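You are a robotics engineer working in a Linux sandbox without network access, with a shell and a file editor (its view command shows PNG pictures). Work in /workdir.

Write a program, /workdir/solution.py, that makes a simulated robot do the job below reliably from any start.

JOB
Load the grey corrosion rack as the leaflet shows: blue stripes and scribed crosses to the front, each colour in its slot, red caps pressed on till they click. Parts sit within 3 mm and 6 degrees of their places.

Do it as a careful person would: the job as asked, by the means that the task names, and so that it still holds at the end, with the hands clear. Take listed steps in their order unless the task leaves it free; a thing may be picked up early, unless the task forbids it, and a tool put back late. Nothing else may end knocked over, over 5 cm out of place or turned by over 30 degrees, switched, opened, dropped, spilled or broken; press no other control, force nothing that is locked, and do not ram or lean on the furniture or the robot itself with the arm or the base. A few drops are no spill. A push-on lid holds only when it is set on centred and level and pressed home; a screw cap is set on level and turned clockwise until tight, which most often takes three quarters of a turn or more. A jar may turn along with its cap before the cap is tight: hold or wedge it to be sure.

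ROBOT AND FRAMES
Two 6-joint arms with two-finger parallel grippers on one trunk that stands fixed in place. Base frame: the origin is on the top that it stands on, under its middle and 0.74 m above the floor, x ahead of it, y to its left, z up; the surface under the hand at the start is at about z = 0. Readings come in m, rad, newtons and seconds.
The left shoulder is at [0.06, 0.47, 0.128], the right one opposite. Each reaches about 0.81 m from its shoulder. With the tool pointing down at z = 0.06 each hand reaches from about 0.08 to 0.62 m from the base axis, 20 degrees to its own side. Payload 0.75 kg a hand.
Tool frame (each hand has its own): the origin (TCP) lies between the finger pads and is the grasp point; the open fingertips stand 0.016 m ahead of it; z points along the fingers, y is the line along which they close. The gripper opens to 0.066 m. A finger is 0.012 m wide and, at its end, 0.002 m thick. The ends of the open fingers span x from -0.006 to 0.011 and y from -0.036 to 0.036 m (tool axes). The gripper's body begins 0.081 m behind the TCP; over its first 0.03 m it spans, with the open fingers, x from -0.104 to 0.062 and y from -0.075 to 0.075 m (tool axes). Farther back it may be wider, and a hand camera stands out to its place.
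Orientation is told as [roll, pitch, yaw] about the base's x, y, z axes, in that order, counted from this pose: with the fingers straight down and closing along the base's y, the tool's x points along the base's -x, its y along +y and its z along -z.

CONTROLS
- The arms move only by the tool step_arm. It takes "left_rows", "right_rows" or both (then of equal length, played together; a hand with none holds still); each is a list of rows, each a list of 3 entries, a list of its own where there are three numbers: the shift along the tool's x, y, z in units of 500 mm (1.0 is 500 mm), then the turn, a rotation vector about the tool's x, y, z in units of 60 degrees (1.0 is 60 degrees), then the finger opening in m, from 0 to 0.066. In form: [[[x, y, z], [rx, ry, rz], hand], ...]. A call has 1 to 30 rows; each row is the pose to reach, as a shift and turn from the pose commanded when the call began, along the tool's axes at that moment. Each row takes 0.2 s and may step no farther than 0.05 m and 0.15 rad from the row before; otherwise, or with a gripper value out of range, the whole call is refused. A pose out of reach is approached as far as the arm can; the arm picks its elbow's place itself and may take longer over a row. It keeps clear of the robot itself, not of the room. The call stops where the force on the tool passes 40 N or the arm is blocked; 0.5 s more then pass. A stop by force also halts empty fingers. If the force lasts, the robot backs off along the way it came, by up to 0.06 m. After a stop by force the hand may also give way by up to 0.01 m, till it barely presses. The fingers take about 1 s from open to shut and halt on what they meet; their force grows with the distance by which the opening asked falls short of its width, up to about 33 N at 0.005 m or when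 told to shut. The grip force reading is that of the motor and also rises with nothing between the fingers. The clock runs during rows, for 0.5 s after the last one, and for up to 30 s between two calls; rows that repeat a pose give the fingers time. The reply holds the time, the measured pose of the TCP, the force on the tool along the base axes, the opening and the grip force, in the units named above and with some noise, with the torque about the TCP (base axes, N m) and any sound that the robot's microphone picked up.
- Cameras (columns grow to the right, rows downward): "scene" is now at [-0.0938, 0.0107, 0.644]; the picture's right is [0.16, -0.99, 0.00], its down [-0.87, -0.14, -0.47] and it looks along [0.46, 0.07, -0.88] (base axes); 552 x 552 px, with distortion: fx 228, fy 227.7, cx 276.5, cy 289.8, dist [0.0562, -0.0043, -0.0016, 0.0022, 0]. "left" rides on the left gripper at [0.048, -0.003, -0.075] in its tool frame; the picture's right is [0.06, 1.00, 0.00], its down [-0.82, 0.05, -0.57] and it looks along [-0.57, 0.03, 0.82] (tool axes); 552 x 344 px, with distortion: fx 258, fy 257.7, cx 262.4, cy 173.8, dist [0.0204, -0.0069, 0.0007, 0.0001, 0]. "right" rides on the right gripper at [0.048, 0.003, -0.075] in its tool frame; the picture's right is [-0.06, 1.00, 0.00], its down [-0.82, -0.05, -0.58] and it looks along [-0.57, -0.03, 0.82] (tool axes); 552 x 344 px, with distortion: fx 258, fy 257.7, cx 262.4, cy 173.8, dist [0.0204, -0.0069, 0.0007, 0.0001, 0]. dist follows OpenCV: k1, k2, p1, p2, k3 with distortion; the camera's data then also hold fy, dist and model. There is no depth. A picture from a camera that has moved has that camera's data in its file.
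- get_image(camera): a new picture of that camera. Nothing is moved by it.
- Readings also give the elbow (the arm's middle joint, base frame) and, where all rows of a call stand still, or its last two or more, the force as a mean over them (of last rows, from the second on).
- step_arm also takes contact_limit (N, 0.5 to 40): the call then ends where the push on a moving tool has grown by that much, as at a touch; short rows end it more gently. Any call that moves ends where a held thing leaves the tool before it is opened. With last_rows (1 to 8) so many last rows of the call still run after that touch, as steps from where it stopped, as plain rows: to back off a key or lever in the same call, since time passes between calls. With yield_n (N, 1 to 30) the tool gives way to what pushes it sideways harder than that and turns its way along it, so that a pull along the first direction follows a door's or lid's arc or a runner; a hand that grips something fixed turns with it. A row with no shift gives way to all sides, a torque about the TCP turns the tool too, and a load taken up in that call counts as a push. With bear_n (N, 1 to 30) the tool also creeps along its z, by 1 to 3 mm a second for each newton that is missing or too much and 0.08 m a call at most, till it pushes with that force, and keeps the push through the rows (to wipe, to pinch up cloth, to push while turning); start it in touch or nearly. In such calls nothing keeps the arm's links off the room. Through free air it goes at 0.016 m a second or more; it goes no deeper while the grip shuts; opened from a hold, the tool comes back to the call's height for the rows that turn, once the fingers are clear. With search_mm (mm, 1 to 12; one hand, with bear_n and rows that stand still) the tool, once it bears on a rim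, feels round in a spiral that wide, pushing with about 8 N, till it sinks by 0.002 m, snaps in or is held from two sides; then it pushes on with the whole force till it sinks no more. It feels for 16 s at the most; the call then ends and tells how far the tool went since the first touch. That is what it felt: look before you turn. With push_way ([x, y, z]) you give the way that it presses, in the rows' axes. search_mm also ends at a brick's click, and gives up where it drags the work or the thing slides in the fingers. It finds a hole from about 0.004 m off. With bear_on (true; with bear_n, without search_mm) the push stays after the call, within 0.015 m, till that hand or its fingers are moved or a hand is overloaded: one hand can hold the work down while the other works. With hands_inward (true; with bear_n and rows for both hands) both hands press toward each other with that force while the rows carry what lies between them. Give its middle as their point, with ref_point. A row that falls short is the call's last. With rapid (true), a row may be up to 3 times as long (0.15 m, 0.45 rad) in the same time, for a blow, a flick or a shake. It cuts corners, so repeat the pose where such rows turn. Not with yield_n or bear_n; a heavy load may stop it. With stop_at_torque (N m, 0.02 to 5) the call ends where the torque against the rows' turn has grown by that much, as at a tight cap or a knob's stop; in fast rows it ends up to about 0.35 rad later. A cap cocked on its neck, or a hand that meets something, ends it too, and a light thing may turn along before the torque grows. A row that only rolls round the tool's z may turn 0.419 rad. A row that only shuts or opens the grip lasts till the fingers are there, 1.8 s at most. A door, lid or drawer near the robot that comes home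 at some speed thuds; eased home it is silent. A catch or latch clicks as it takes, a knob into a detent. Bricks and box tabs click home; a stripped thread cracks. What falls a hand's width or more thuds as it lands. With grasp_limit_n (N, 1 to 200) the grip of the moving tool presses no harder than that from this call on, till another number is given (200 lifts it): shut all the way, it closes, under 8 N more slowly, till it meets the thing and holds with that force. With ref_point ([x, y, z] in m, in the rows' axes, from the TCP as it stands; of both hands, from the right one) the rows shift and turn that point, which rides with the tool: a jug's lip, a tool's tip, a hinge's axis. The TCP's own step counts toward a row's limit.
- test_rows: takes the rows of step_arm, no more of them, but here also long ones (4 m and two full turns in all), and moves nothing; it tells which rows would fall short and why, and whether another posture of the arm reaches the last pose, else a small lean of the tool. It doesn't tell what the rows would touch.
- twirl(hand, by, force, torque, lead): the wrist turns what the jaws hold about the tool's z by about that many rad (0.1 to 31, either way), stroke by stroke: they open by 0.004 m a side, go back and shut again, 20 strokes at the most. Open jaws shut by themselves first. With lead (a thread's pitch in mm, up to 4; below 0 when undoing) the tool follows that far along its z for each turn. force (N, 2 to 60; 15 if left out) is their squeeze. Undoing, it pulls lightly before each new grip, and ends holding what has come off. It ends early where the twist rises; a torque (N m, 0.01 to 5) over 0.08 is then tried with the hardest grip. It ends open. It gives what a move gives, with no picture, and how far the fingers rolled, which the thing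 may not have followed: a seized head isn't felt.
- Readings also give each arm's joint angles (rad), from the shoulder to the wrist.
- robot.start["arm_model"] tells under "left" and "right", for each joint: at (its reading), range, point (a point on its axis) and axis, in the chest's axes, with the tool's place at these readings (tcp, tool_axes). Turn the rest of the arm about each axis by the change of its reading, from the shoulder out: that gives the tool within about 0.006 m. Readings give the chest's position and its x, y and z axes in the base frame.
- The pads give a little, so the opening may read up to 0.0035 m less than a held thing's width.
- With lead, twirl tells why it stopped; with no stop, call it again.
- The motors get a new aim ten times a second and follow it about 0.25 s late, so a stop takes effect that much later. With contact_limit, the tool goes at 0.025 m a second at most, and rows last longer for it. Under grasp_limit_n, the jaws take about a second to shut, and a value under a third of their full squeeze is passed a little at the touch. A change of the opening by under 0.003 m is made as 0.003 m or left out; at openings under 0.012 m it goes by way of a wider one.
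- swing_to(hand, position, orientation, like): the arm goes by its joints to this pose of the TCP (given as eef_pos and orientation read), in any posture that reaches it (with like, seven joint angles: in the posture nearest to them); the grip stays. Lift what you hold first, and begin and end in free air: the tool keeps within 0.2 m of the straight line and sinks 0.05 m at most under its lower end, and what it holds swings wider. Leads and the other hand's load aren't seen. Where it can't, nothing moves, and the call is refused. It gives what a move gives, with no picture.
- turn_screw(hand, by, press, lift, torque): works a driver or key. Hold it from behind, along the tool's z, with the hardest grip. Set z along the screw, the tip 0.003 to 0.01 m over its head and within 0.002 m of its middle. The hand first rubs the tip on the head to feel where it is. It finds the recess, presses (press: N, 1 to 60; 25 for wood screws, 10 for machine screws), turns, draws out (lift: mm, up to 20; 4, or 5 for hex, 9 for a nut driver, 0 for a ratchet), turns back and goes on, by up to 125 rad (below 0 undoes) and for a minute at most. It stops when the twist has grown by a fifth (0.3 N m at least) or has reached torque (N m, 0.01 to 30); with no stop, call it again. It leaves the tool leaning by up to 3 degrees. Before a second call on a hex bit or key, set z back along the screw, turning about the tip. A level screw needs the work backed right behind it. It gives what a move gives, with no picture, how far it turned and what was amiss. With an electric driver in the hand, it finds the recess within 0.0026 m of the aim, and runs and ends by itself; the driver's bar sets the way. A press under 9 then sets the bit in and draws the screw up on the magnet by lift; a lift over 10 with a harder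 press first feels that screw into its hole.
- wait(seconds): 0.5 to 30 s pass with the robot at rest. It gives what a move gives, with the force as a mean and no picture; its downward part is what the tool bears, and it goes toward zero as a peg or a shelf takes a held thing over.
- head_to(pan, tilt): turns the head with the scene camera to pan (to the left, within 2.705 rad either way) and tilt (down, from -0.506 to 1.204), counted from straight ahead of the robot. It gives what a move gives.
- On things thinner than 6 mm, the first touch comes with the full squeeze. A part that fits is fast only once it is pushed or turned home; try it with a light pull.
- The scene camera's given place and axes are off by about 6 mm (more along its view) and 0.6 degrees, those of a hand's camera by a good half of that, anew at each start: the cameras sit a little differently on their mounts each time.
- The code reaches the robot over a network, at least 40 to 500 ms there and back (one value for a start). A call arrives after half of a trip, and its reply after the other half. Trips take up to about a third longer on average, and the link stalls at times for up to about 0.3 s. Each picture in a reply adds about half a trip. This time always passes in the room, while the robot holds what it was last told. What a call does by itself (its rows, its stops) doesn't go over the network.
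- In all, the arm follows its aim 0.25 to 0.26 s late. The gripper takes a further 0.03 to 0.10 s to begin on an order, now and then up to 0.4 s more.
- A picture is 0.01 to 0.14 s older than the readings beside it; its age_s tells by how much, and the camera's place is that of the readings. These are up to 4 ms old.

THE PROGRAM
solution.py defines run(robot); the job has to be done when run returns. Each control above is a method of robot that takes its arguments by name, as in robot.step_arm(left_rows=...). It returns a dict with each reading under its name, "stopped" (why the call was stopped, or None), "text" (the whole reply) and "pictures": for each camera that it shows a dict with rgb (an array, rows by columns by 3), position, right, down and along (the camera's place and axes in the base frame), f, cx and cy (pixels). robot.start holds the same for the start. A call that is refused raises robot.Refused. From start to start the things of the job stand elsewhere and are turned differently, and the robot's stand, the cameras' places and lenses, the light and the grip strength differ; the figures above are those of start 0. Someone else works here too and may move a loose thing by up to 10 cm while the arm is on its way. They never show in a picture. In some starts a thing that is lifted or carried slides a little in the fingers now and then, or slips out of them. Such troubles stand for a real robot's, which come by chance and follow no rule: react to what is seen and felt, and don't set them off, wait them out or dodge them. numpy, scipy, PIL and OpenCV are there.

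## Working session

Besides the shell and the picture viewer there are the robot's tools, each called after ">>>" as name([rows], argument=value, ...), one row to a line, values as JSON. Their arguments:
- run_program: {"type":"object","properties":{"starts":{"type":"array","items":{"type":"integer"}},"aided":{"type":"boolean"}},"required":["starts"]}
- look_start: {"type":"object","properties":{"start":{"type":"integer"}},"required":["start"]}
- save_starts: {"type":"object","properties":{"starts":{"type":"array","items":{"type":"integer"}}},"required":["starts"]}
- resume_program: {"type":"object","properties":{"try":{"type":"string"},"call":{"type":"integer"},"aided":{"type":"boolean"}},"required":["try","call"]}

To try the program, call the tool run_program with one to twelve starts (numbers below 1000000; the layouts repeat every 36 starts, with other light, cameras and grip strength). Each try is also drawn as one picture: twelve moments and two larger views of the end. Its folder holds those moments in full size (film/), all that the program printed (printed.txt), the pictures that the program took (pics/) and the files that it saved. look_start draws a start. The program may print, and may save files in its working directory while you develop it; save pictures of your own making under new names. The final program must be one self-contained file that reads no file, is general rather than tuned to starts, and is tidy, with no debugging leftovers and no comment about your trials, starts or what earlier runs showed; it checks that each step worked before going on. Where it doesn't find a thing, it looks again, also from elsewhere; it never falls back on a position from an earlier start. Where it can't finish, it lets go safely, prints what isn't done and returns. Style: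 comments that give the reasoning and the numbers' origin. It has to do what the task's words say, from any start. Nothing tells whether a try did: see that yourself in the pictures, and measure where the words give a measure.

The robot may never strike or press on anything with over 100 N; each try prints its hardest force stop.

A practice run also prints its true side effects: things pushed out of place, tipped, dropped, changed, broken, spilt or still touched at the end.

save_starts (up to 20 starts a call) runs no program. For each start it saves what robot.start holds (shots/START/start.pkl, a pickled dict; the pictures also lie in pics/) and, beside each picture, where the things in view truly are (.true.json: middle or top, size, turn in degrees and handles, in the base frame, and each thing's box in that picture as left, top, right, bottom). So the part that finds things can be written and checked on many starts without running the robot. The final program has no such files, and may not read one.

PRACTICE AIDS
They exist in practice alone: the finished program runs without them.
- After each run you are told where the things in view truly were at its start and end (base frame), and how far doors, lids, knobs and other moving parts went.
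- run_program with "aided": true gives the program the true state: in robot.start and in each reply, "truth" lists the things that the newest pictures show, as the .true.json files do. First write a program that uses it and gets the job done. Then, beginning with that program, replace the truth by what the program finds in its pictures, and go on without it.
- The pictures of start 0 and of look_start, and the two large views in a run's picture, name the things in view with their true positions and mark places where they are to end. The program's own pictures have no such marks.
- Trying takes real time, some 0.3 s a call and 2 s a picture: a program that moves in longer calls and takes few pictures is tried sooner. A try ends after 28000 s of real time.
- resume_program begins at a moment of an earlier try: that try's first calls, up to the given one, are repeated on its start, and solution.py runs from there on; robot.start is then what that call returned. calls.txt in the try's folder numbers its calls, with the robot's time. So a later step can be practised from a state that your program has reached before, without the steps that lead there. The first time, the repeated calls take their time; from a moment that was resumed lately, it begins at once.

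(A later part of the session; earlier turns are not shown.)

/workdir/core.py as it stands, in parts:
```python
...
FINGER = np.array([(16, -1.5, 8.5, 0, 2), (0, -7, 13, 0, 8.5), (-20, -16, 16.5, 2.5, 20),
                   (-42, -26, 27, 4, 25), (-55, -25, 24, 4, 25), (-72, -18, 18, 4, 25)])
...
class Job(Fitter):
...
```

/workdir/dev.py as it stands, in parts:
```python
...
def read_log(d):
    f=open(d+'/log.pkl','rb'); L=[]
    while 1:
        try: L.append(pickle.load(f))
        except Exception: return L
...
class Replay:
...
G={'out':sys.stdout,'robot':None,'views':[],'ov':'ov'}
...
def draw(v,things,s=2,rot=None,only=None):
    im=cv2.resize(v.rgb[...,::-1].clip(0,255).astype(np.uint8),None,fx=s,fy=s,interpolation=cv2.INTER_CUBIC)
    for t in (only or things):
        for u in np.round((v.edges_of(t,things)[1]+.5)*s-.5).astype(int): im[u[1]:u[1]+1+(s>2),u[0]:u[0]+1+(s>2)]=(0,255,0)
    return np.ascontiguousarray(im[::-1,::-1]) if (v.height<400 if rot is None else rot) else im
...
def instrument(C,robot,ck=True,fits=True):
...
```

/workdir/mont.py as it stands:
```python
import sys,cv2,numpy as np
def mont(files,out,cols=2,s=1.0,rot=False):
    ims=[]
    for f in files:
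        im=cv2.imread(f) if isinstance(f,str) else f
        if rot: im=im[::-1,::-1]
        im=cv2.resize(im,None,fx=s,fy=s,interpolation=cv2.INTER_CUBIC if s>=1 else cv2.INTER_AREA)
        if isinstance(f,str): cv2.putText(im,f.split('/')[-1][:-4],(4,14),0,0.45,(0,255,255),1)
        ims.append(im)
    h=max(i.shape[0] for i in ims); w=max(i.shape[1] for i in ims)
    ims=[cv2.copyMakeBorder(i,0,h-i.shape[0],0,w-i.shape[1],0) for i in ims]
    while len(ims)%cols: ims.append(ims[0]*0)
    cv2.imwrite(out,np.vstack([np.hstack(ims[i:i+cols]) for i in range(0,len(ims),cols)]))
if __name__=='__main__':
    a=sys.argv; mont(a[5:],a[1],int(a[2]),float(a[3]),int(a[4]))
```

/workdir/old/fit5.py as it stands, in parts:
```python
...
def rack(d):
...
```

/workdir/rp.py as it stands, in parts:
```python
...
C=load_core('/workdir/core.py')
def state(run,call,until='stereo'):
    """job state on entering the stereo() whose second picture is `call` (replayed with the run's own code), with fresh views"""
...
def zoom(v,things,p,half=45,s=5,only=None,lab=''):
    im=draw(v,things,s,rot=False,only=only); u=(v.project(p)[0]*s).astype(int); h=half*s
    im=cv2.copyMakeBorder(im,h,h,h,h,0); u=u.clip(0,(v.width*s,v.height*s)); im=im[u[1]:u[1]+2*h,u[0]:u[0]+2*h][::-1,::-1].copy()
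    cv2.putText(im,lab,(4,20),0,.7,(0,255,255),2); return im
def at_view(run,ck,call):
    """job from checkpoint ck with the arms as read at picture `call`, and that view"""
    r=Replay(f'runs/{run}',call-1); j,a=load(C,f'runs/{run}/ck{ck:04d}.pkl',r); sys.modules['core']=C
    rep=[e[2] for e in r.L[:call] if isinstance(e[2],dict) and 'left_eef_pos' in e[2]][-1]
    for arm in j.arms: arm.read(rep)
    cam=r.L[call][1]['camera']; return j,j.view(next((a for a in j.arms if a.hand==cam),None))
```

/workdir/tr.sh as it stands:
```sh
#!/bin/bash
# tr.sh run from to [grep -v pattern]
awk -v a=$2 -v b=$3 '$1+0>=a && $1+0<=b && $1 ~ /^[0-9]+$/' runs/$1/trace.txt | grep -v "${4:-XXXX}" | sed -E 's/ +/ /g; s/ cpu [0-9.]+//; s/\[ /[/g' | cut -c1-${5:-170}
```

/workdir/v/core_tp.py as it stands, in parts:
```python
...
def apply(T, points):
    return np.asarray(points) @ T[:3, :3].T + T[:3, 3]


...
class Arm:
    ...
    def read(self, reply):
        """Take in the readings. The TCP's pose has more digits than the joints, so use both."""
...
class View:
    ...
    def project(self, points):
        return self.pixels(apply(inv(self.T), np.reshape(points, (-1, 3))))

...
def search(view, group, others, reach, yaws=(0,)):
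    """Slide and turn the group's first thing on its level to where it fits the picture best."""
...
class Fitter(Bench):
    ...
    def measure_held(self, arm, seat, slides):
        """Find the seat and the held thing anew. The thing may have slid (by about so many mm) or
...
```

```bash
cd /workdir && ./tr.sh 020_start4 423 470 'fit rack' 120; ./tr.sh 020_start4 509 545 'fit rack' 120
```

```text
 423 751 fit red panel 2v 0.68 [-0. 1.1 -1.1 1.1 0. 0.2]
 423 751 fit red panel 2v 0.50 [-0.6 1.8 0.4 1.6 0.2 -0.5]
 423 751 sits red panel 0.68 askew False [-0. 0.7 -1.1 1.1 0. 0.2]
 423 751 verify red panel -> None
 423 751 choose 
 423 751 MOVE left black panel [311. 345. 13.] -> [351. -132. 30.] cost 3.2 (g1.0 pick 0.3 put 1.8) slant 40 cam low ope
 425 757 fingers 28 -> 28.1
 427 763 fit stand 1v 0.60 [-0.4 -0.5 0. -0. -0. 0.2]
 427 763 fit black panel 1v 0.71 [-1.2 -0. 0.1 -0.1 1. 0.2]
 427 763 look_again black panel -> True
 428 765 line [0.5 -0.1 -1.9] 2mrad gap 28.1 ~
 429 767 line [-1.8 0.7 0. ] 8mrad gap 28.1 
 430 768 line [-0.3 0.1 -0.3] 3mrad gap 28.1 
 431 770 fingers 0 -> 1.1
 432 772 line [-0.7 0.8 -0. ] 7mrad gap 1.1 ~
 436 779 fit bar 2v 0.81 [-0.1 0.1 0.1 -0.1 -0. 0. ]
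 436 779 fit black panel 2v 0.71 [2.7 -0.3 -1.4 -0.6 -0.1 -0.5]
 436 779 fit black panel 2v 0.70 [2.7 -0.4 -1.3 -0.6 0. -0.5]
 436 779 measure_held -> False
 437 782 line [-0.7 -0.2 -1.8] 3mrad gap 1.1 
 438 784 line [-0.4 -0.6 1.8] 2mrad gap 1.1 
 439 786 line [0.9 -3. 5.2] 15mrad gap 1.1 
 440 789 line [0.7 -0.4 3.1] 9mrad gap 1.1 
 442 789 fit bar 2v 0.76 [0.2 0.2 -0.2 -0. -0. 0.1]
 442 789 fit black panel 2v 0.54 [-0.4 -0.1 0.2 0.3 -0.5 0.3]
 442 789 fit black panel 2v 0.74 [0.9 0.9 -0. -0.3 -0.4 0.2]
 442 789 measure_held -> False
 443 792 line [0.2 -1.1 1.1] 3mrad gap 1.1 
 444 793 line [-0. -0.2 -0.3] 1mrad gap 1.1 
 445 796 line [0.2 -1.5 6.1] 12mrad gap 1.1 
 446 798 line [-0.1 -0. -1.8] 3mrad gap 1.1 
 448 798 fit bar 2v 0.69 [0.1 0.1 -0. -0. -0. 0. ]
 448 798 fit black panel 2v 0.80 [0.4 0.1 1.7 0.1 -0. -0.3]
 448 798 fit black panel 2v 0.74 [-0.8 0.2 2.7 0.1 0.4 -0.4]
 448 798 measure_held -> False
 449 801 line [0.9 0.9 -0.6] 6mrad gap 1.1 
 450 803 line [0.7 0.4 0.5] 5mrad gap 1.1 
 451 805 line [1.1 -2.9 5.1] 18mrad gap 1.1 
 452 807 line [0.4 -0.7 0.6] 4mrad gap 1.1 
 454 807 fit bar 2v 0.78 [-0. 0. 0. -0. -0. 0.]
 454 807 fit black panel 2v 0.78 [-0.8 0. 0.3 -0.1 -0.1 0.4]
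 454 807 fit black panel 2v 0.77 [-0.8 0. 0.3 -0.1 -0.1 0.4]
 454 807 measure_held -> False
 455 810 line [-0.5 0. -0.3] 6mrad gap 1.1 
 456 813 line [1.2 -3. 6. ] 14mrad gap 1.1 
 457 815 line [0.3 -1. 3.1] 4mrad gap 1.1 
 459 815 fit bar 2v 0.83 [0. 0. 0. -0. -0. 0.]
 459 815 fit black panel 2v 0.76 [-0.4 0.1 0.2 0.1 0.1 0.2]
 459 815 fit black panel 2v 0.76 [-0.4 0.1 0.2 0.1 0.1 0.2]
 459 815 measure_held -> False
 460 818 line [0. -0.4 -2.4] 2mrad gap 1.1 
 461 820 line [0.5 -2.4 5.9] 14mrad gap 1.1 
 462 822 line [0.5 -1.4 3.5] 7mrad gap 1.1 
 464 822 fit bar 2v 0.76 [0. -0. -0. -0. -0. 0.]
 464 822 fit black panel 2v 0.73 [-0. 0.3 1. -0. 0. -0.1]
 464 822 fit black panel 2v 0.73 [-0.1 0.3 1. 0. -0. -0.1]
 464 822 measure_held -> False
 465 826 line [-0.1 0.5 -1.9] 4mrad gap 1.1 
 466 828 line [-0.5 -0.5 6.5] 6mrad gap 1.1 
 467 830 line [-0.4 -0.6 0.3] 4mrad gap 1.1 
 467 830 PRINT Trying again, as the black panel does not go into its seat.
 467 830 RECOVER
 468 832 fingers 0 -> 1.1
 468 832 choose 
 468 832 MOVE left black panel [356. -133. 55.] -> [352. -132. 29.] cost 4.0 (g0.0 pick 0.0 put 2.0) slant 40 cam low op
 509 895 line [0.3 0.1 -0.4] 5mrad gap 1.1 
 509 895 PRINT Trying again, as the black panel does not go into its seat.
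 509 895 RECOVER
 510 896 fingers 0 -> 1.1
 510 896 choose 
 510 896 MOVE left black panel [359. -133. 54.] -> [285. -133. 29.] cost 0.2 (g0.0 pick 0.0 put 0.2) slant 40 cam low op
 514 901 fit bar 2v 0.80 [-0.1 -0.2 -0. -0. 0. 0. ]
 514 901 fit black panel 2v 0.75 [-0.4 -0.2 0.2 0.2 0.9 0.5]
 514 901 fit black panel 2v 0.73 [-0.4 -0.1 0.2 0.2 0.9 0.3]
 514 901 measure_held -> False
 515 904 line [1.1 1.3 -0.4] 2mrad gap 1.1 
 516 906 line [-1. -0.1 0.3] 4mrad gap 1.1 
 517 907 line [1.4 0.7 0.3] 5mrad gap 1.1 
 518 909 line [0. 0.1 0.3] 4mrad gap 1.1 
 519 912 line [3.2 -3.2 8.3] 18mrad gap 1.1 
 520 914 line [1.7 1.5 -1.7] 3mrad gap 1.1 
 522 914 fit bar 2v 0.78 [-0.1 -0.2 -0. -0. 0. 0. ]
 522 914 fit black panel 2v 0.86 [-1.3 0.6 1.3 -0.2 -0.8 -0.1]
 522 914 fit black panel 2v 0.87 [-1.3 0.6 1.3 -0.2 -0.9 -0.1]
 522 914 measure_held -> False
 523 916 line [1.2 -0.7 3.3] 8mrad gap 1.1 
 524 918 line [0.1 0.2 1.3] 7mrad gap 1.1 
 525 921 line [0.6 0.2 -0.1] 4mrad gap 1.1 
 526 923 line [1.8 -1. 3.1] 5mrad gap 1.1 
 528 923 fit bar 2v 0.83 [-0.1 -0.1 0.1 0. -0. -0.1]
 528 923 fit black panel 2v 0.89 [0.4 0.7 -0. 0.1 -0.2 -0.3]
 528 923 fit black panel 2v 0.90 [0.4 0.7 -0. 0.1 -0.3 -0.3]
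 528 923 measure_held -> False
 530 926 fingers 28 -> 28.1
 531 928 line [1.1 -0.9 0.8] 3mrad gap 28.1 ~
 533 928 fit black panel 2v 0.69 [0.7 -0.5 -0.9 -0.2 -1.3 1.9]
 533 928 fit black panel 2v 0.64 [1.1 0.5 -0.9 0.8 -0.3 -0.2]
 533 928 sits black panel 0.69 askew False [0.2 -0.4 -0.9 -0.2 -1.3 1.9]
 533 928 verify black panel -> None
 533 928 choose 
 533 928 MOVE right black panel [286. -133. 29.] -> [352. -132. 29.] cost 0.8 (g0.0 pick 0.0 put 0.7) slant 0 cam high o
 535 934 fingers 28 -> 28.1
 537 938 fit black panel 1v 0.82 [-0.5 0.1 0.1 -0. 0. 0.3]
 537 938 look_again black panel -> True
 538 940 line [-1.1 1.1 0.2] 3mrad gap 28.1 ~
 539 942 line [-1.8 -2. -1.7] 5mrad gap 28.1 
 540 944 line [-0.3 -0. 1.4] 4mrad gap 28.1 
 541 945 fingers 0 -> 1.1
 542 947 line [1.2 -1. -0.5] 4mrad gap 1.1 ~
 545 949 fit bar 2v 0.81 [-0.1 -0.2 0.3 -0. -0. -0.1]
 545 949 fit black panel 2v 0.57 [-1.7 0.7 -0.4 0.3 0. 0.3]
 545 949 fit black panel 2v 0.57 [-1.7 0.7 -0.5 0.3 0. 0.3]
 545 949 measure_held -> False
```

```bash
cd /workdir && cat ovz.py rp.py | head -60; ls runs/020_start4/ov | awk '$1+0>430 && $1+0<470' | tr '\n' ' '
```

```text
"""Zoomed overlays from a run: python ovz.py run kind zoom call[:kind] ... (crop round the thing of that kind nearest to the held/last moved)"""
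import sys,cv2,numpy as np
from mont import mont
run=sys.argv[1]; cols=int(sys.argv[2]); s=float(sys.argv[3]); ims=[]
for a in sys.argv[4:]:
    n,*box=a.split(','); im=cv2.imread(f'runs/{run}/ov/{int(n):04d}.jpg')
    if box: x,y,w,h=map(int,box); im=im[y:y+h,x:x+w].copy()
    cv2.putText(im,n,(4,im.shape[0]-8),0,.8,(0,255,255),2); ims.append(im)
mont(ims,'v/a.png',cols,s)
"""Replay helpers: job,args,robot = start(run, call) replays from the last checkpoint at or before call till that call; pairs(run) gives the state at stereo pictures."""
from dev import *
from mont import mont
C=load_core('/workdir/core.py')
def state(run,call,until='stereo'):
    """job state on entering the stereo() whose second picture is `call` (replayed with the run's own code), with fresh views"""
    d=f'runs/{run}'; O=load_core(d+'/core_used.py')
    ck=max(int(f[-8:-4]) for f in glob.glob(d+'/ck*.pkl') if int(f[-8:-4])<call-1)
    r=Replay(d,ck); j,a=load(O,f'{d}/ck{ck:04d}.pkl',r); st=O.Job.stereo; O.print=lambda *a:None
    class Stop(BaseException): pass
    def stereo(s,*a):
        if r.n>=call-2: raise Stop(a)
        return st(s,*a)
    O.Job.stereo=stereo
    try: j.advance(*a)
    except Stop as e:
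        b=io.BytesIO(); save(O,(j,e.args[0]),'/tmp/st.pkl',r); sys.modules['core']=C; j,a=load(C,'/tmp/st.pkl',r); return j,a,r
def zoom(v,things,p,half=45,s=5,only=None,lab=''):
    im=draw(v,things,s,rot=False,only=only); u=(v.project(p)[0]*s).astype(int); h=half*s
    im=cv2.copyMakeBorder(im,h,h,h,h,0); u=u.clip(0,(v.width*s,v.height*s)); im=im[u[1]:u[1]+2*h,u[0]:u[0]+2*h][::-1,::-1].copy()
    cv2.putText(im,lab,(4,20),0,.7,(0,255,255),2); return im
def at_view(run,ck,call):
    """job from checkpoint ck with the arms as read at picture `call`, and that view"""
    r=Replay(f'runs/{run}',call-1); j,a=load(C,f'runs/{run}/ck{ck:04d}.pkl',r); sys.modules['core']=C
    rep=[e[2] for e in r.L[:call] if isinstance(e[2],dict) and 'left_eef_pos' in e[2]][-1]
    for arm in j.arms: arm.read(rep)
    cam=r.L[call][1]['camera']; return j,j.view(next((a for a in j.arms if a.hand==cam),None))
0435.jpg 0436.jpg 0441.jpg 0442.jpg 0447.jpg 0448.jpg 0453.jpg 0454.jpg 0458.jpg 0459.jpg 0463.jpg 0464.jpg 
```

```bash
cd /workdir && python ovz.py 020_start4 2 0.7 441 442 463 464
```

```text
(no output)
```

View /workdir/v/a.png

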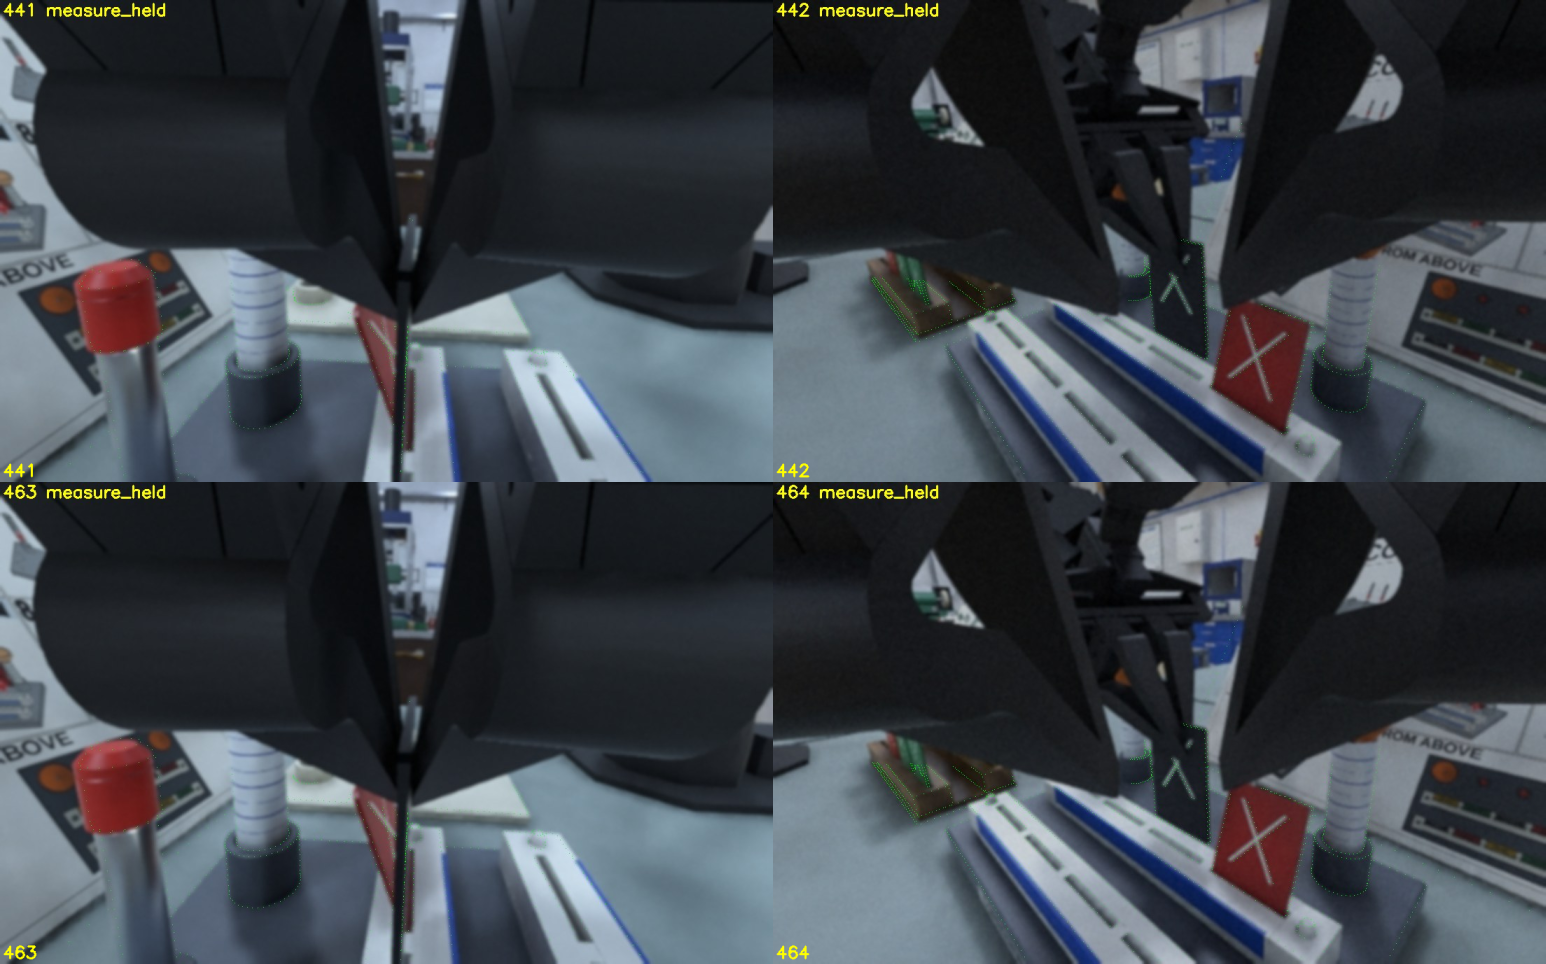

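```bash
cd /workdir && cat > ins.py <<'E'
"""insertion attempts from traces: python ins.py kind run.. ; per attempt: settle residual | probe residual"""
import sys,re,numpy as np
kind=sys.argv[1]
for run in sys.argv[2:]:
    cur=None
    def out():
        if not cur or kind not in cur['name']: return
        segs=cur['segs'][1:]; s=''
        for k,seg in enumerate(segs):
            if len(seg)<2 or seg[0]=='F': continue
            ok=k+1<len(segs) and segs[k+1][:1]==['F']
            seg=[x for x in seg if x!='F']
            i=-1 if ok and cur['depth']<=9 else -2
            if len(seg)<1-i: continue
            s+=f" {'OK' if ok else 'x'}({seg[i-1][0]:.1f},{seg[i-1][1]:.1f}|{seg[i][0]:.1f},{seg[i][1]:.1f},{seg[i][2]:.1f})"
        print(run[-9:],cur['n'],cur['name'][:5],cur['to'],'sl',cur['slant'],'d',cur['depth'],s[:210])
    for l in open(f'runs/{run}/trace.txt'):
        m=re.search(r'(\d+) +\d+ MOVE (.*?) \[.*-> \[(.*?)\].*slant (\d+).*depth (\d+)',l)
        if m: out(); cur=dict(n=m[1],name=m[2],to=','.join(x.strip('.') for x in m[3].split()[:2]),slant=m[4],depth=int(m[5]),segs=[[]]); continue
        if not cur: continue
        if 'measure_held' in l: cur['segs'].append([])
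        elif ' fingers ' in l: cur['segs'][-1].append('F')
        elif ' line [' in l: cur['segs'][-1].append([float(x) for x in l.split('[')[1].split(']')[0].split()])
        elif 'PRINT' in l or 'PRESS' in l: out(); cur=None
    out()
E
python ins.py panel 018_start0 020_start4 020_start5 020_start6 020_start7
```

```text
18_start0 5 left  343,5 sl 10 d 5  OK(-0.5,0.4|-0.6,-0.8,0.8)
18_start0 28 left  343,65 sl 0 d 9  x(0.5,-0.7|-0.7,0.4,3.4) OK(0.2,0.7|-0.5,-0.9,0.3)
18_start0 56 left  344,125 sl 0 d 9  OK(-0.9,-0.4|-0.8,0.5,1.1)
18_start0 78 left  345,185 sl 0 d 5  OK(0.2,-0.3|-0.8,-0.0,1.3)
18_start0 98 left  275,6 sl 10 d 15  OK(0.0,0.7|0.5,-0.2,-0.8)
18_start0 121 left  278,65 sl 0 d 15  OK(-0.7,-0.5|-0.5,0.8,-0.3)
18_start0 146 left  278,125 sl 20 d 15  OK(0.3,0.0|-0.6,0.2,0.0)
18_start0 167 left  279,185 sl 10 d 15  x(0.1,-0.2|0.8,-6.5,6.6)
18_start0 185 left  279,185 sl 2 d 15  OK(0.3,0.4|-0.5,0.4,0.2)
20_start4 364 left  285,-74 sl 20 d 15  x(0.7,0.2|1.8,-0.7,6.5) x(-0.7,-0.5|3.8,-1.4,11.4) OK(-0.1,-0.7|-0.6,-0.8,3.5)
20_start4 401 right 351,-193 sl 10 d 5  OK(0.5,0.2|-1.1,-0.6,-0.2)
20_start4 423 left  351,-132 sl 40 d 5  x(-0.4,-0.6|0.9,-3.0,5.2) x(-0.0,-0.2|0.2,-1.5,6.1) x(0.7,0.4|1.1,-2.9,5.1) x(-0.5,0.0|1.2,-3.0,6.0) x(0.0,-0.4|0.5,-2.4,5.9) x(-0.1,0.5|-0.5,-0.5,6.5)
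20_start4 468 left  352,-132 sl 40 d 5  x(-0.5,-0.4|0.3,-1.1,4.7) x(0.2,0.8|1.3,-2.2,5.7) x(0.3,0.1|0.9,-3.0,5.5) x(0.2,-0.7|1.5,-2.8,6.2) x(0.3,0.8|0.9,-3.3,5.8) x(0.0,-0.2|1.6,-1.1,5.4)
20_start4 510 left  285,-133 sl 40 d 15  x(0.0,0.1|3.2,-3.2,8.3) OK(0.1,0.2|0.6,0.2,-0.1)
20_start4 533 right 352,-132 sl 0 d 9  OK(0.0,-0.3|-0.4,0.6,-0.5)
20_start4 556 right 351,-72 sl 30 d 9  x(-0.4,-0.2|2.3,2.6,8.0) OK(0.0,-0.1|-0.9,-1.2,-0.8)
20_start4 584 left  351,-11 sl 10 d 5 
20_start4 588 left  351,-11 sl 10 d 5  OK(0.4,-0.3|-0.8,-0.7,0.1)
20_start4 611 right 285,-192 sl 50 d 15  OK(0.3,-0.2|-2.1,0.6,-2.2)
20_start4 640 left  284,-133 sl 40 d 15  x(-1.3,0.6|3.4,-2.6,7.0) x(0.0,-0.1|2.7,-2.8,7.7) OK(-0.2,0.8|2.7,0.0,3.2)
20_start4 678 left  285,-72 sl 20 d 15  OK(-0.2,0.4|0.9,-0.6,1.0)
20_start4 701 left  286,-11 sl 10 d 9  OK(0.3,-0.6|-0.6,0.1,-0.4)
20_start5 557 left  351,6 sl 10 d 5  OK(-0.2,-0.7|0.9,-0.5,0.3)
20_start5 578 left  350,66 sl 10 d 15  OK(0.1,0.0|1.3,0.6,0.6)
20_start5 601 left  351,126 sl 0 d 9  OK(-0.3,-0.5|0.6,1.3,1.0)
20_start5 622 left  350,186 sl 10 d 5  OK(-0.6,-0.2|0.5,-0.1,0.2)
20_start5 644 left  285,6 sl 20 d 15  x(9.1,-4.1|21.3,-1.9,21.2) x(7.8,1.1|15.9,-0.2,19.4) x(1.5,-2.4|4.2,-10.0,16.0)
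20_start5 683 left  284,7 sl 25 d 15 
20_start5 688 left  284,7 sl 40 d 15  x(0.4,1.7|3.6,-4.1,6.4) OK(0.2,0.3|-0.9,0.9,-3.9)
20_start5 714 left  285,67 sl 0 d 15  OK(-0.3,0.5|0.4,1.5,-0.9)
20_start5 737 left  285,126 sl 0 d 15  OK(0.5,0.4|0.3,0.6,-0.2)
20_start5 762 left  285,187 sl 20 d 15  OK(0.8,-0.1|-1.2,-0.4,-1.9)
20_start6 346 left  353,-93 sl 30 d 5  x(-0.6,-0.4|0.6,-1.9,6.3) OK(-0.4,-0.3|-1.0,-1.1,2.2)
20_start6 376 left  352,-33 sl 20 d 9  x(0.3,-0.3|1.9,-1.9,7.5) OK(0.3,-1.1|-1.1,-1.2,-0.2)
20_start6 406 left  351,27 sl 10 d 9  OK(0.6,0.8|-0.5,-0.7,2.1)
20_start6 431 left  350,87 sl 10 d 5  OK(-0.3,-0.1|-0.3,-0.3,1.5)
20_start6 451 left  286,-94 sl 30 d 15  x(1.1,-0.1|3.2,-0.8,9.8) x(0.3,0.7|3.7,-1.5,10.2) x(-0.4,0.3|0.4,-1.5,7.3) OK(0.4,1.0|0.5,0.2,4.0)
20_start6 494 left  286,-34 sl 20 d 15  OK(0.8,0.1|0.3,-0.5,1.3)
20_start6 516 left  285,26 sl 0 d 15  x(0.2,0.3|1.7,-0.3,5.3) OK(-0.0,0.5|-0.1,0.2,-0.9)
20_start6 544 left  285,86 sl 0 d 9  OK(0.5,-0.7|-2.3,-0.7,-0.2)
20_start7 715 right 283,-197 sl 50 d 15  OK(0.0,-0.4|0.1,0.6,0.2)
20_start7 742 left  283,-138 sl 40 d 15  x(1.8,-1.4|2.1,-0.1,9.2) x(-1.3,0.4|3.7,-1.6,9.8) x(0.4,0.0|4.1,-1.2,9.5) x(0.2,-0.3|3.8,-1.1,10.9) x(-0.7,0.2|-0.1,-1.6,8.9) OK(-0.1,0.8|-0.7,-0.2,0.3)
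20_start7 805 left  284,-78 sl 20 d 9  OK(-0.3,-0.5|-1.4,0.5,1.6)
20_start7 828 left  284,-17 sl 10 d 9  OK(-0.0,-0.7|-0.4,0.2,-0.7)
```

```bash
cd /workdir && python ins.py bar 018_start0 020_start4 020_start5 020_start6 020_start7 | head -9;  ./tr.sh 020_start7 280 305 'fit rack' 120
```

```text
20_start4 283 left  289,-102 sl 20 d 29  OK(-0.1,1.0|1.2,0.8,0.8)
20_start4 309 right 355,-103 sl 0 d 29  OK(0.1,0.3|0.2,-0.9,-0.4)
20_start4 333 left  289,-102 sl 20 d 29  OK(0.5,0.2|-0.0,0.5,-3.6)
20_start5 504 left  354,96 sl 20 d 29  OK(0.6,0.1|1.8,0.3,-0.9)
20_start5 527 left  289,96 sl 20 d 29  OK(0.3,0.8|-0.1,-0.3,0.1)
20_start6 277 left  355,-2 sl 0 d 29  OK(-0.3,-0.1|-0.0,0.6,-2.1)
20_start6 299 left  289,-4 sl 0 d 29  OK(-0.0,0.6|-0.1,-0.5,-1.7)
20_start7 280 left  287,-109 sl 20 d 29  x(-0.5,0.6|0.6,-3.6,7.0) x(-0.4,0.5|0.4,-3.4,6.3) x(0.3,-0.2|0.7,-2.0,6.5) x(0.2,0.0|-0.8,-2.2,6.3) x(-0.8,0.1|-0.0,-3.4,6.7) x(-0.6,0.4|0.3,-2.9,6.2)
20_start7 330 left  287,-109 sl 26 d 29  x(-0.8,0.3|-0.3,-2.9,6.5) x(-0.1,-2.8|1.2,-8.7,24.8) x(0.2,-0.2|0.8,-2.4,6.7) x(-0.0,0.1|0.5,-2.9,6.4) x(-0.0,-0.6|-0.4,-1.9,6.0)
 280 505 fit bar 1v 0.65 [-0.1 -0.4 0.1 0. -0. -0. ]
 280 505 inspect bar -> True
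 280 505 choose 
 280 505 MOVE left bar [428. 263. 0.] -> [287. -109. 23.] cost 2.3 (g0.7 pick 0.8 put 0.9) slant 20 cam low open 49 dept
 282 515 fingers 49 -> 49.0
 284 517 fit bar 1v 0.74 [0.3 -0.1 0.2 0. -0. 0.1]
 284 517 fit bar 1v 0.73 [-0.1 0.5 0.5 0.1 0. -0. ]
 284 517 look_again bar -> True
 285 519 line [0.8 0.7 0.1] 5mrad gap 49.0 ~
 286 522 line [0.1 0.5 0.5] 3mrad gap 49.0 
 287 523 fingers 0 -> 31.5
 288 524 line [-1.6 0.5 -2.1] 14mrad gap 31.5 ~
 291 531 fit bar 2v 0.48 [1.6 -0. 1.1 0.4 -0.5 -0.1]
 291 531 fit bar 2v 0.63 [1.9 -0.3 2.8 0.5 0.3 -0.1]
 291 531 measure_held -> False
 292 534 line [-0.8 0.4 -1.2] 3mrad gap 31.5 
 293 535 line [-0.5 0.6 0.2] 3mrad gap 31.5 
 294 538 line [0.6 -3.6 7. ] 15mrad gap 31.5 
 295 540 line [-0.1 -0.9 -3.8] 3mrad gap 31.5 
 297 540 fit bar 2v 0.56 [-1.2 -0.5 1.3 0.1 0.8 -0.2]
 297 540 fit bar 2v 0.58 [0.8 -0.4 0.5 0.4 1.2 0.1]
 297 540 measure_held -> False
 298 543 line [-0.5 -0.7 -5.5] 8mrad gap 31.5 
 299 544 line [-0.4 1.2 -4.8] 7mrad gap 31.5 
 300 546 line [-0.4 0.5 -1.2] 5mrad gap 31.5 
 301 549 line [0.4 -3.4 6.3] 18mrad gap 31.5 
 302 551 line [-0.9 0.2 -1.8] 2mrad gap 31.5 
 304 551 fit bar 2v 0.55 [-2.5 0. 0.8 0.1 0.9 -0.4]
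 304 551 fit bar 2v 0.59 [0.3 -0. -0.2 0.2 1.3 -0.1]
 304 551 measure_held -> False
 305 553 line [0.3 -0.2 -1.2] 4mrad gap 31.5 
```

```bash
cd /workdir && python ovz.py 020_start7 2 0.7 290 291 303 304
```

```text
(no output)
```

View /workdir/v/a.png

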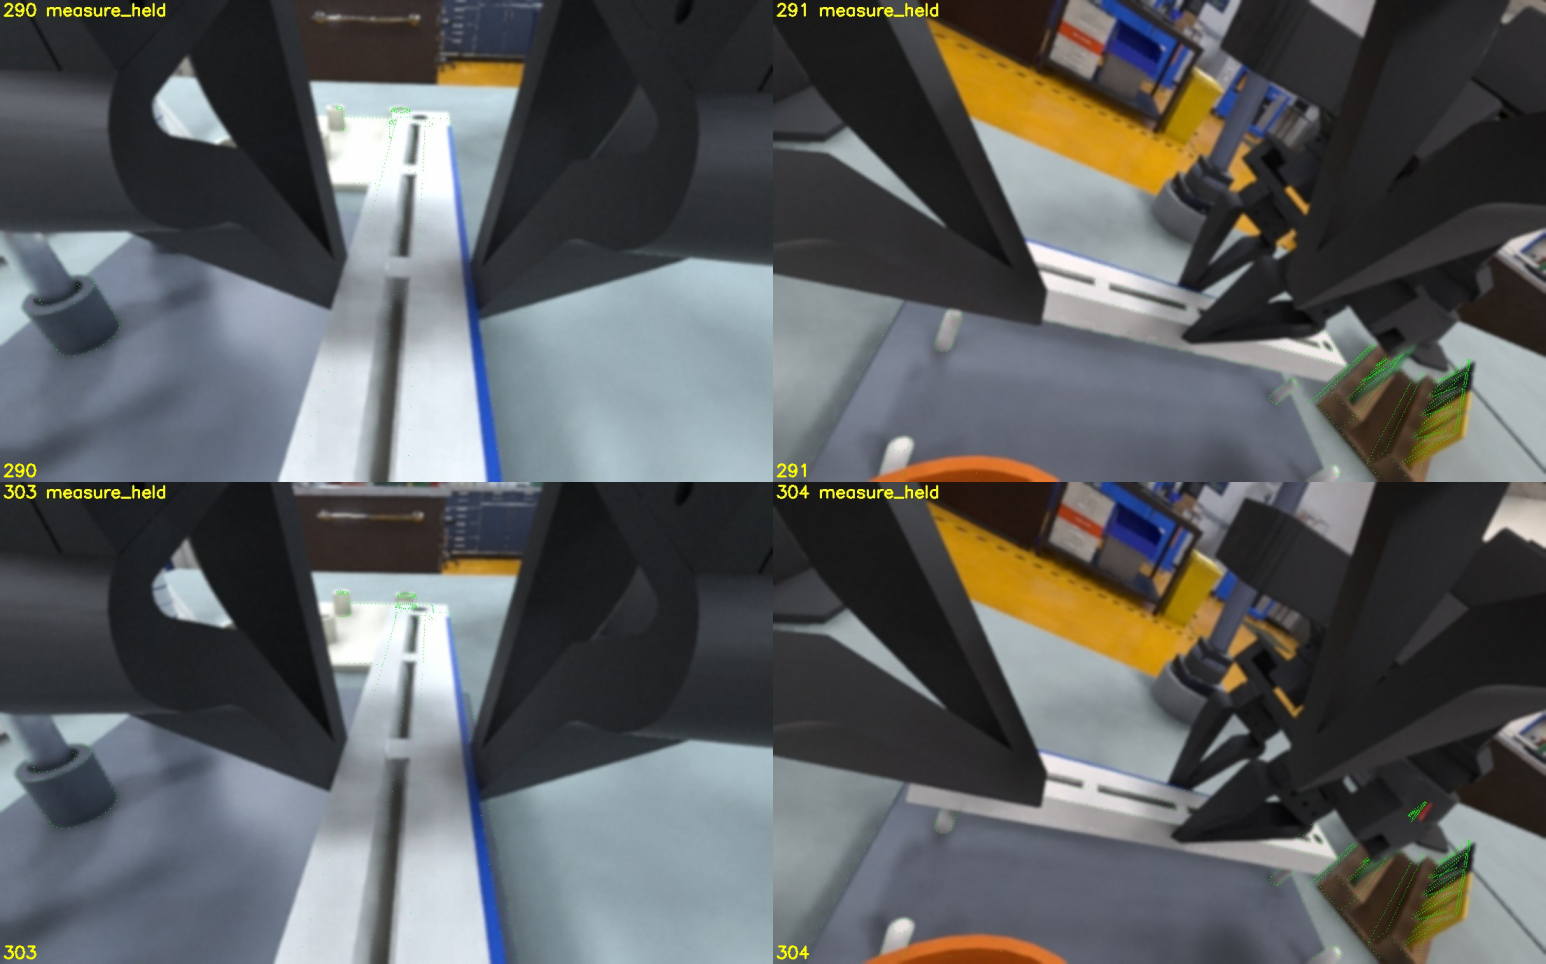

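```bash
cd /workdir && sed -i 's/=(0,255,0)$/=(255,0,255) if im[min(u[1],len(im)-1),min(u[0],im.shape[1]-1)].min()>120 else (0,255,0)/' dev.py && cat > t.py <<'E'
from rp import *
j,a,r=state('020_start7',297)
arm,seat=a
instrument(C,r,ck=False)
vs=[]
st=C.Job.stereo
def stereo(s,*a):
    x=st(s,*a); vs.extend(x[0]); return x
C.Job.stereo=stereo
G['ov']='/tmp'
j.measure_held(arm,seat,(5,10,-5))
b=arm.held
ims=[zoom(vs[0],j.things,C.apply(b.T,(0,-.09,.022)),55,5),zoom(vs[0],j.things,C.apply(b.T,(0,-.01,.022)),55,5),zoom(vs[0],j.things,C.apply(j.rack.T,(.07,-.05,.04)),55,5),
 zoom(vs[1],j.things,C.apply(b.T,(0,-.11,.0)),55,5),zoom(vs[1],j.things,C.apply(b.T,(0,.11,.0)),55,5),zoom(vs[1],j.things,C.apply(b.T,(0,-.03,.01)),55,5)]
mont(ims,'v/a.png',3,.9)
E
python t.py
```

```text
 297  540       fit rack 2v 0.78 [ 0.1 -0.2 -0.   0.   0.1 -0. ]
 297  540       fit rack 1v 0.82 [ 0.  -0.2 -0.1 -0.  -0.  -0. ]
 297  540       fit rack 1v 0.74 [-0.   0.1 -0.2 -0.  -0.  -0. ]
 297  540       fit bar 2v 0.56 [-1.2 -0.5  1.3  0.1  0.8 -0.2]
 297  540       fit bar 2v 0.58 [ 0.8 -0.4  0.5  0.4  1.2  0.1]
 297  540    measure_held -> False cpu 0.3
```

View /workdir/v/a.png

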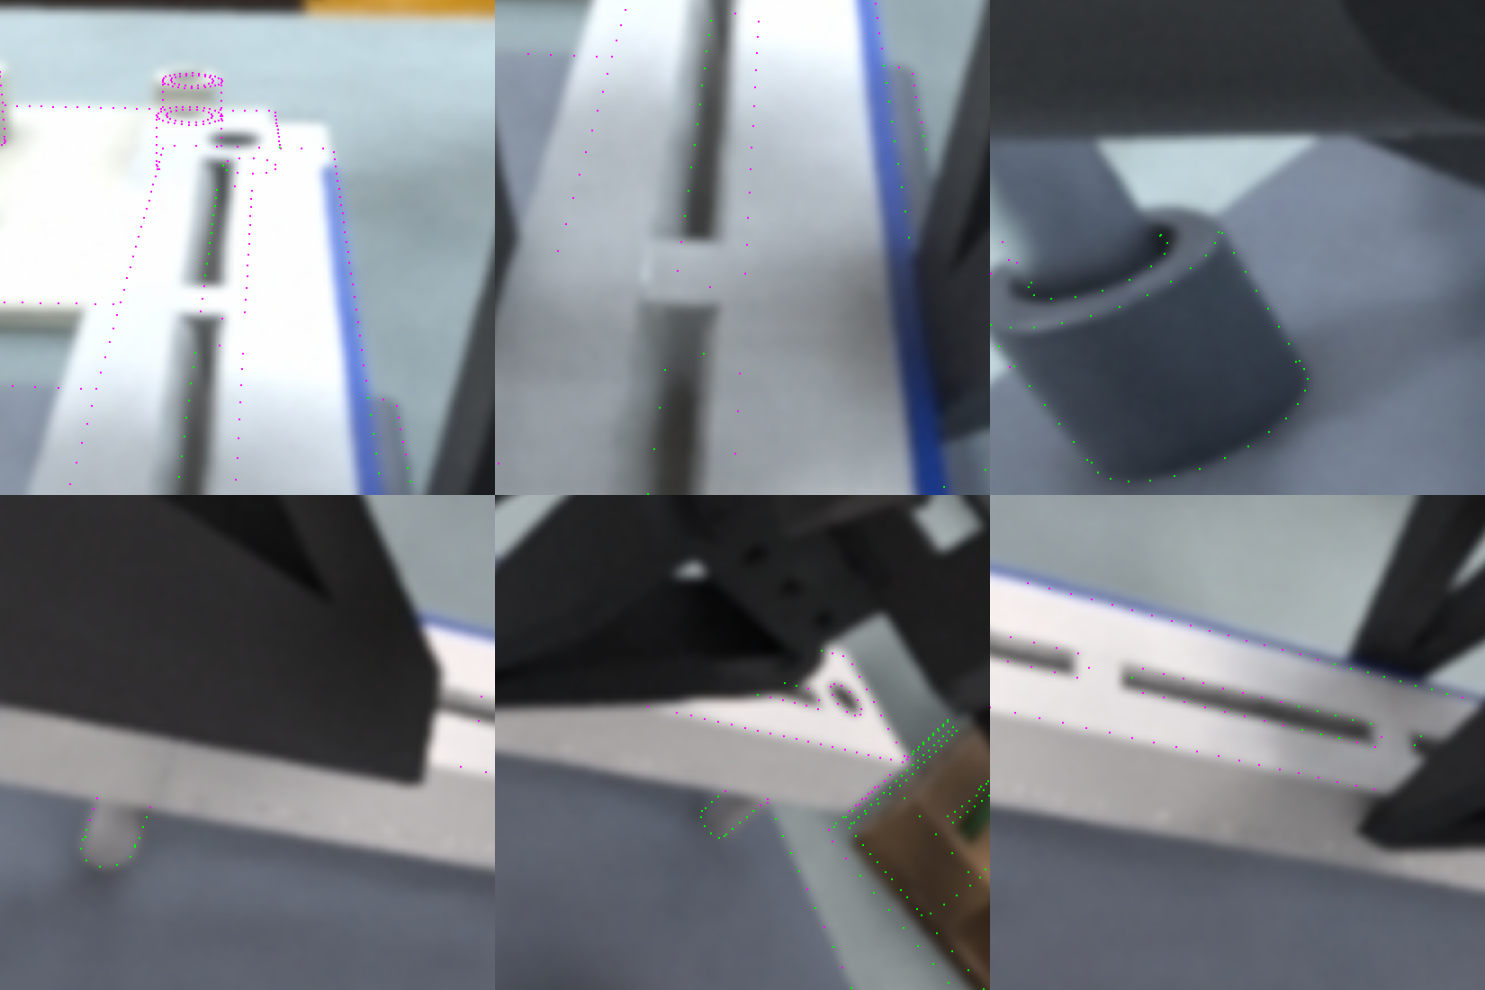

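```bash
cd /workdir && cat > t.py <<'E'
from rp import *
ims=[]
for run,ck,call in (('020_start7',280,290),('020_start7',280,284),('020_start4',283,290),('020_start4',423,441)):
    L=read_log('runs/'+run)
    while L[call][0]!='get_image': call+=1
    j,v=at_view(run,ck,call)
    arm=next(a for a in j.arms if a.hand==L[call][1]['camera'])
    print(run,call,arm.hand,arm.gap,arm.errors*1e3)
    s=4; im=cv2.resize(v.rgb[...,::-1].clip(0,255).astype(np.uint8),None,fx=s,fy=s,interpolation=cv2.INTER_CUBIC)
    im=(255*(im/255.)**.6).astype(np.uint8)
    for side in (1,-1):
        for xi in (1,2):
            P=np.array([(f[xi],side*(arm.gap*500+f[3]),f[0]) for f in C.FINGER[:4]])*1e-3
            u=((v.project(C.apply(arm.T,P))+.5)*s).astype(np.int32); cv2.polylines(im,[u],False,(0,255,0),1)
    u=(v.project(C.apply(arm.T,(0,0,.008)))[0]*s).astype(int)
    ims.append(im[u[1]-160:u[1]+240,u[0]-380:u[0]+380][::-1,::-1].copy())
mont(ims,'v/a.png',2,1)
E
python t.py; grep adjust runs/020_start7/trace.txt | tail -1
```

```text
  50   96    adjust rms [1.5 1.1 3.  1.  0.7 0.4 0.9 1.6 1.2 1.2 3.4 1.1 3.3 0.9] rack [ 359.4 -108.9] -0.5 cpu 0.4Traceback (most recent call last):
  File "/workdir/t.py", line 6, in <module>
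    j,v=at_view(run,ck,call)
        ~~~~~~~^^^^^^^^^^^^^
  File "/workdir/rp.py", line 24, in at_view
    r=Replay(f'runs/{run}',call-1); j,a=load(C,f'runs/{run}/ck{ck:04d}.pkl',r); sys.modules['core']=C
                                        ~~~~^^^^^^^^^^^^^^^^^^^^^^^^^^^^^^^^^^
  File "/workdir/dev.py", line 58, in load
    return U(open(path,'rb')).load()
             ~~~~^^^^^^^^^^^
FileNotFoundError: [Errno 2] No such file or directory: 'runs/020_start7/ck0280.pkl'
```

View /workdir/v/a.png

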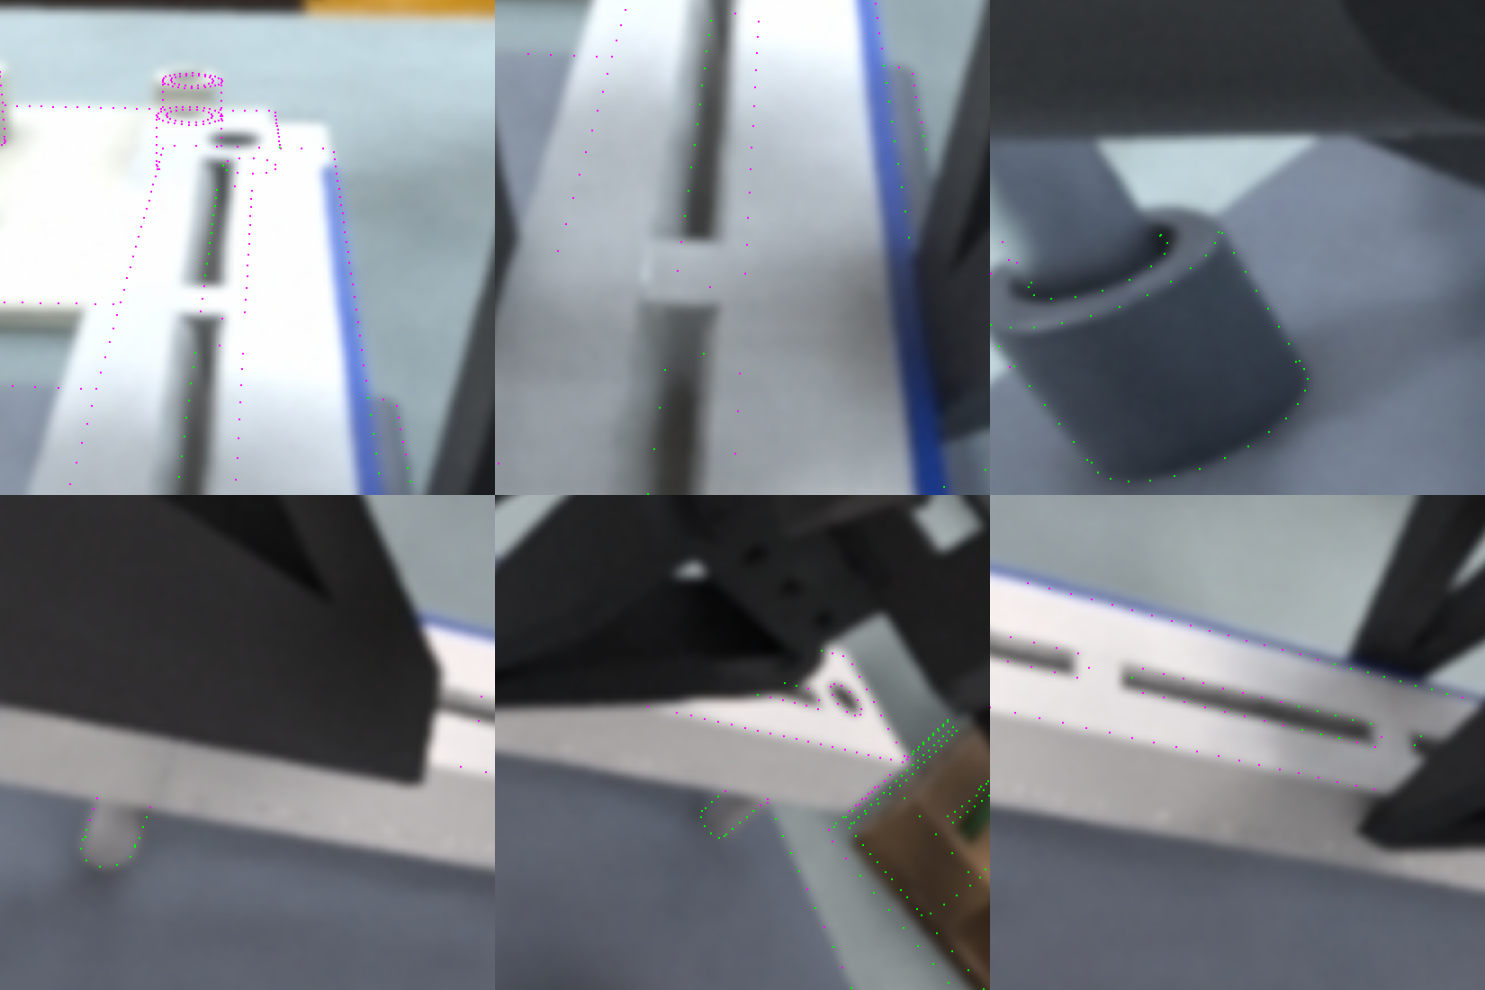

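```bash
cd /workdir && python - <<'E'
s=open('rp.py').read()
s=s.replace("    r=Replay(f'runs/{run}',call-1); j,a","    ck=max(int(f[-8:-4]) for f in glob.glob(f'runs/{run}/ck*.pkl') if int(f[-8:-4])<=ck)\n    r=Replay(f'runs/{run}',call-1); j,a")
open('rp.py','w').write(s)
E
python t.py
```

```text
020_start7 290 left 0.0315 [-28.2   7.8  -4.5  57.6 -26.9 -16.    0.   -0.    0.7  -2.4  -0.9   0.1   0.6   2.1  -0.1  -2.6   3.5   1.4  -0.   -2.3   1.4]
020_start7 284 left 0.049 [-28.2   7.8  -4.5  57.6 -26.9 -16.    0.   -0.    0.7  -2.4  -0.9   0.1   0.6   2.1  -0.1  -2.6   3.5   1.4  -0.   -2.3   1.4]
020_start4 294 left 0.0316 [-22.5  13.8  -6.8  72.8  -9.   34.4   0.    0.1   0.7  -1.8  -2.    0.1   1.3   3.8   1.5   1.    2.    3.2  -0.   -1.5   1.5]
020_start4 441 left 0.0011 [-22.5  13.8  -6.8  72.8  -9.   34.4   0.    0.1   0.7  -1.8  -2.    0.1   1.3   3.8   1.5   1.    2.    3.2  -0.   -1.5   1.5]
```

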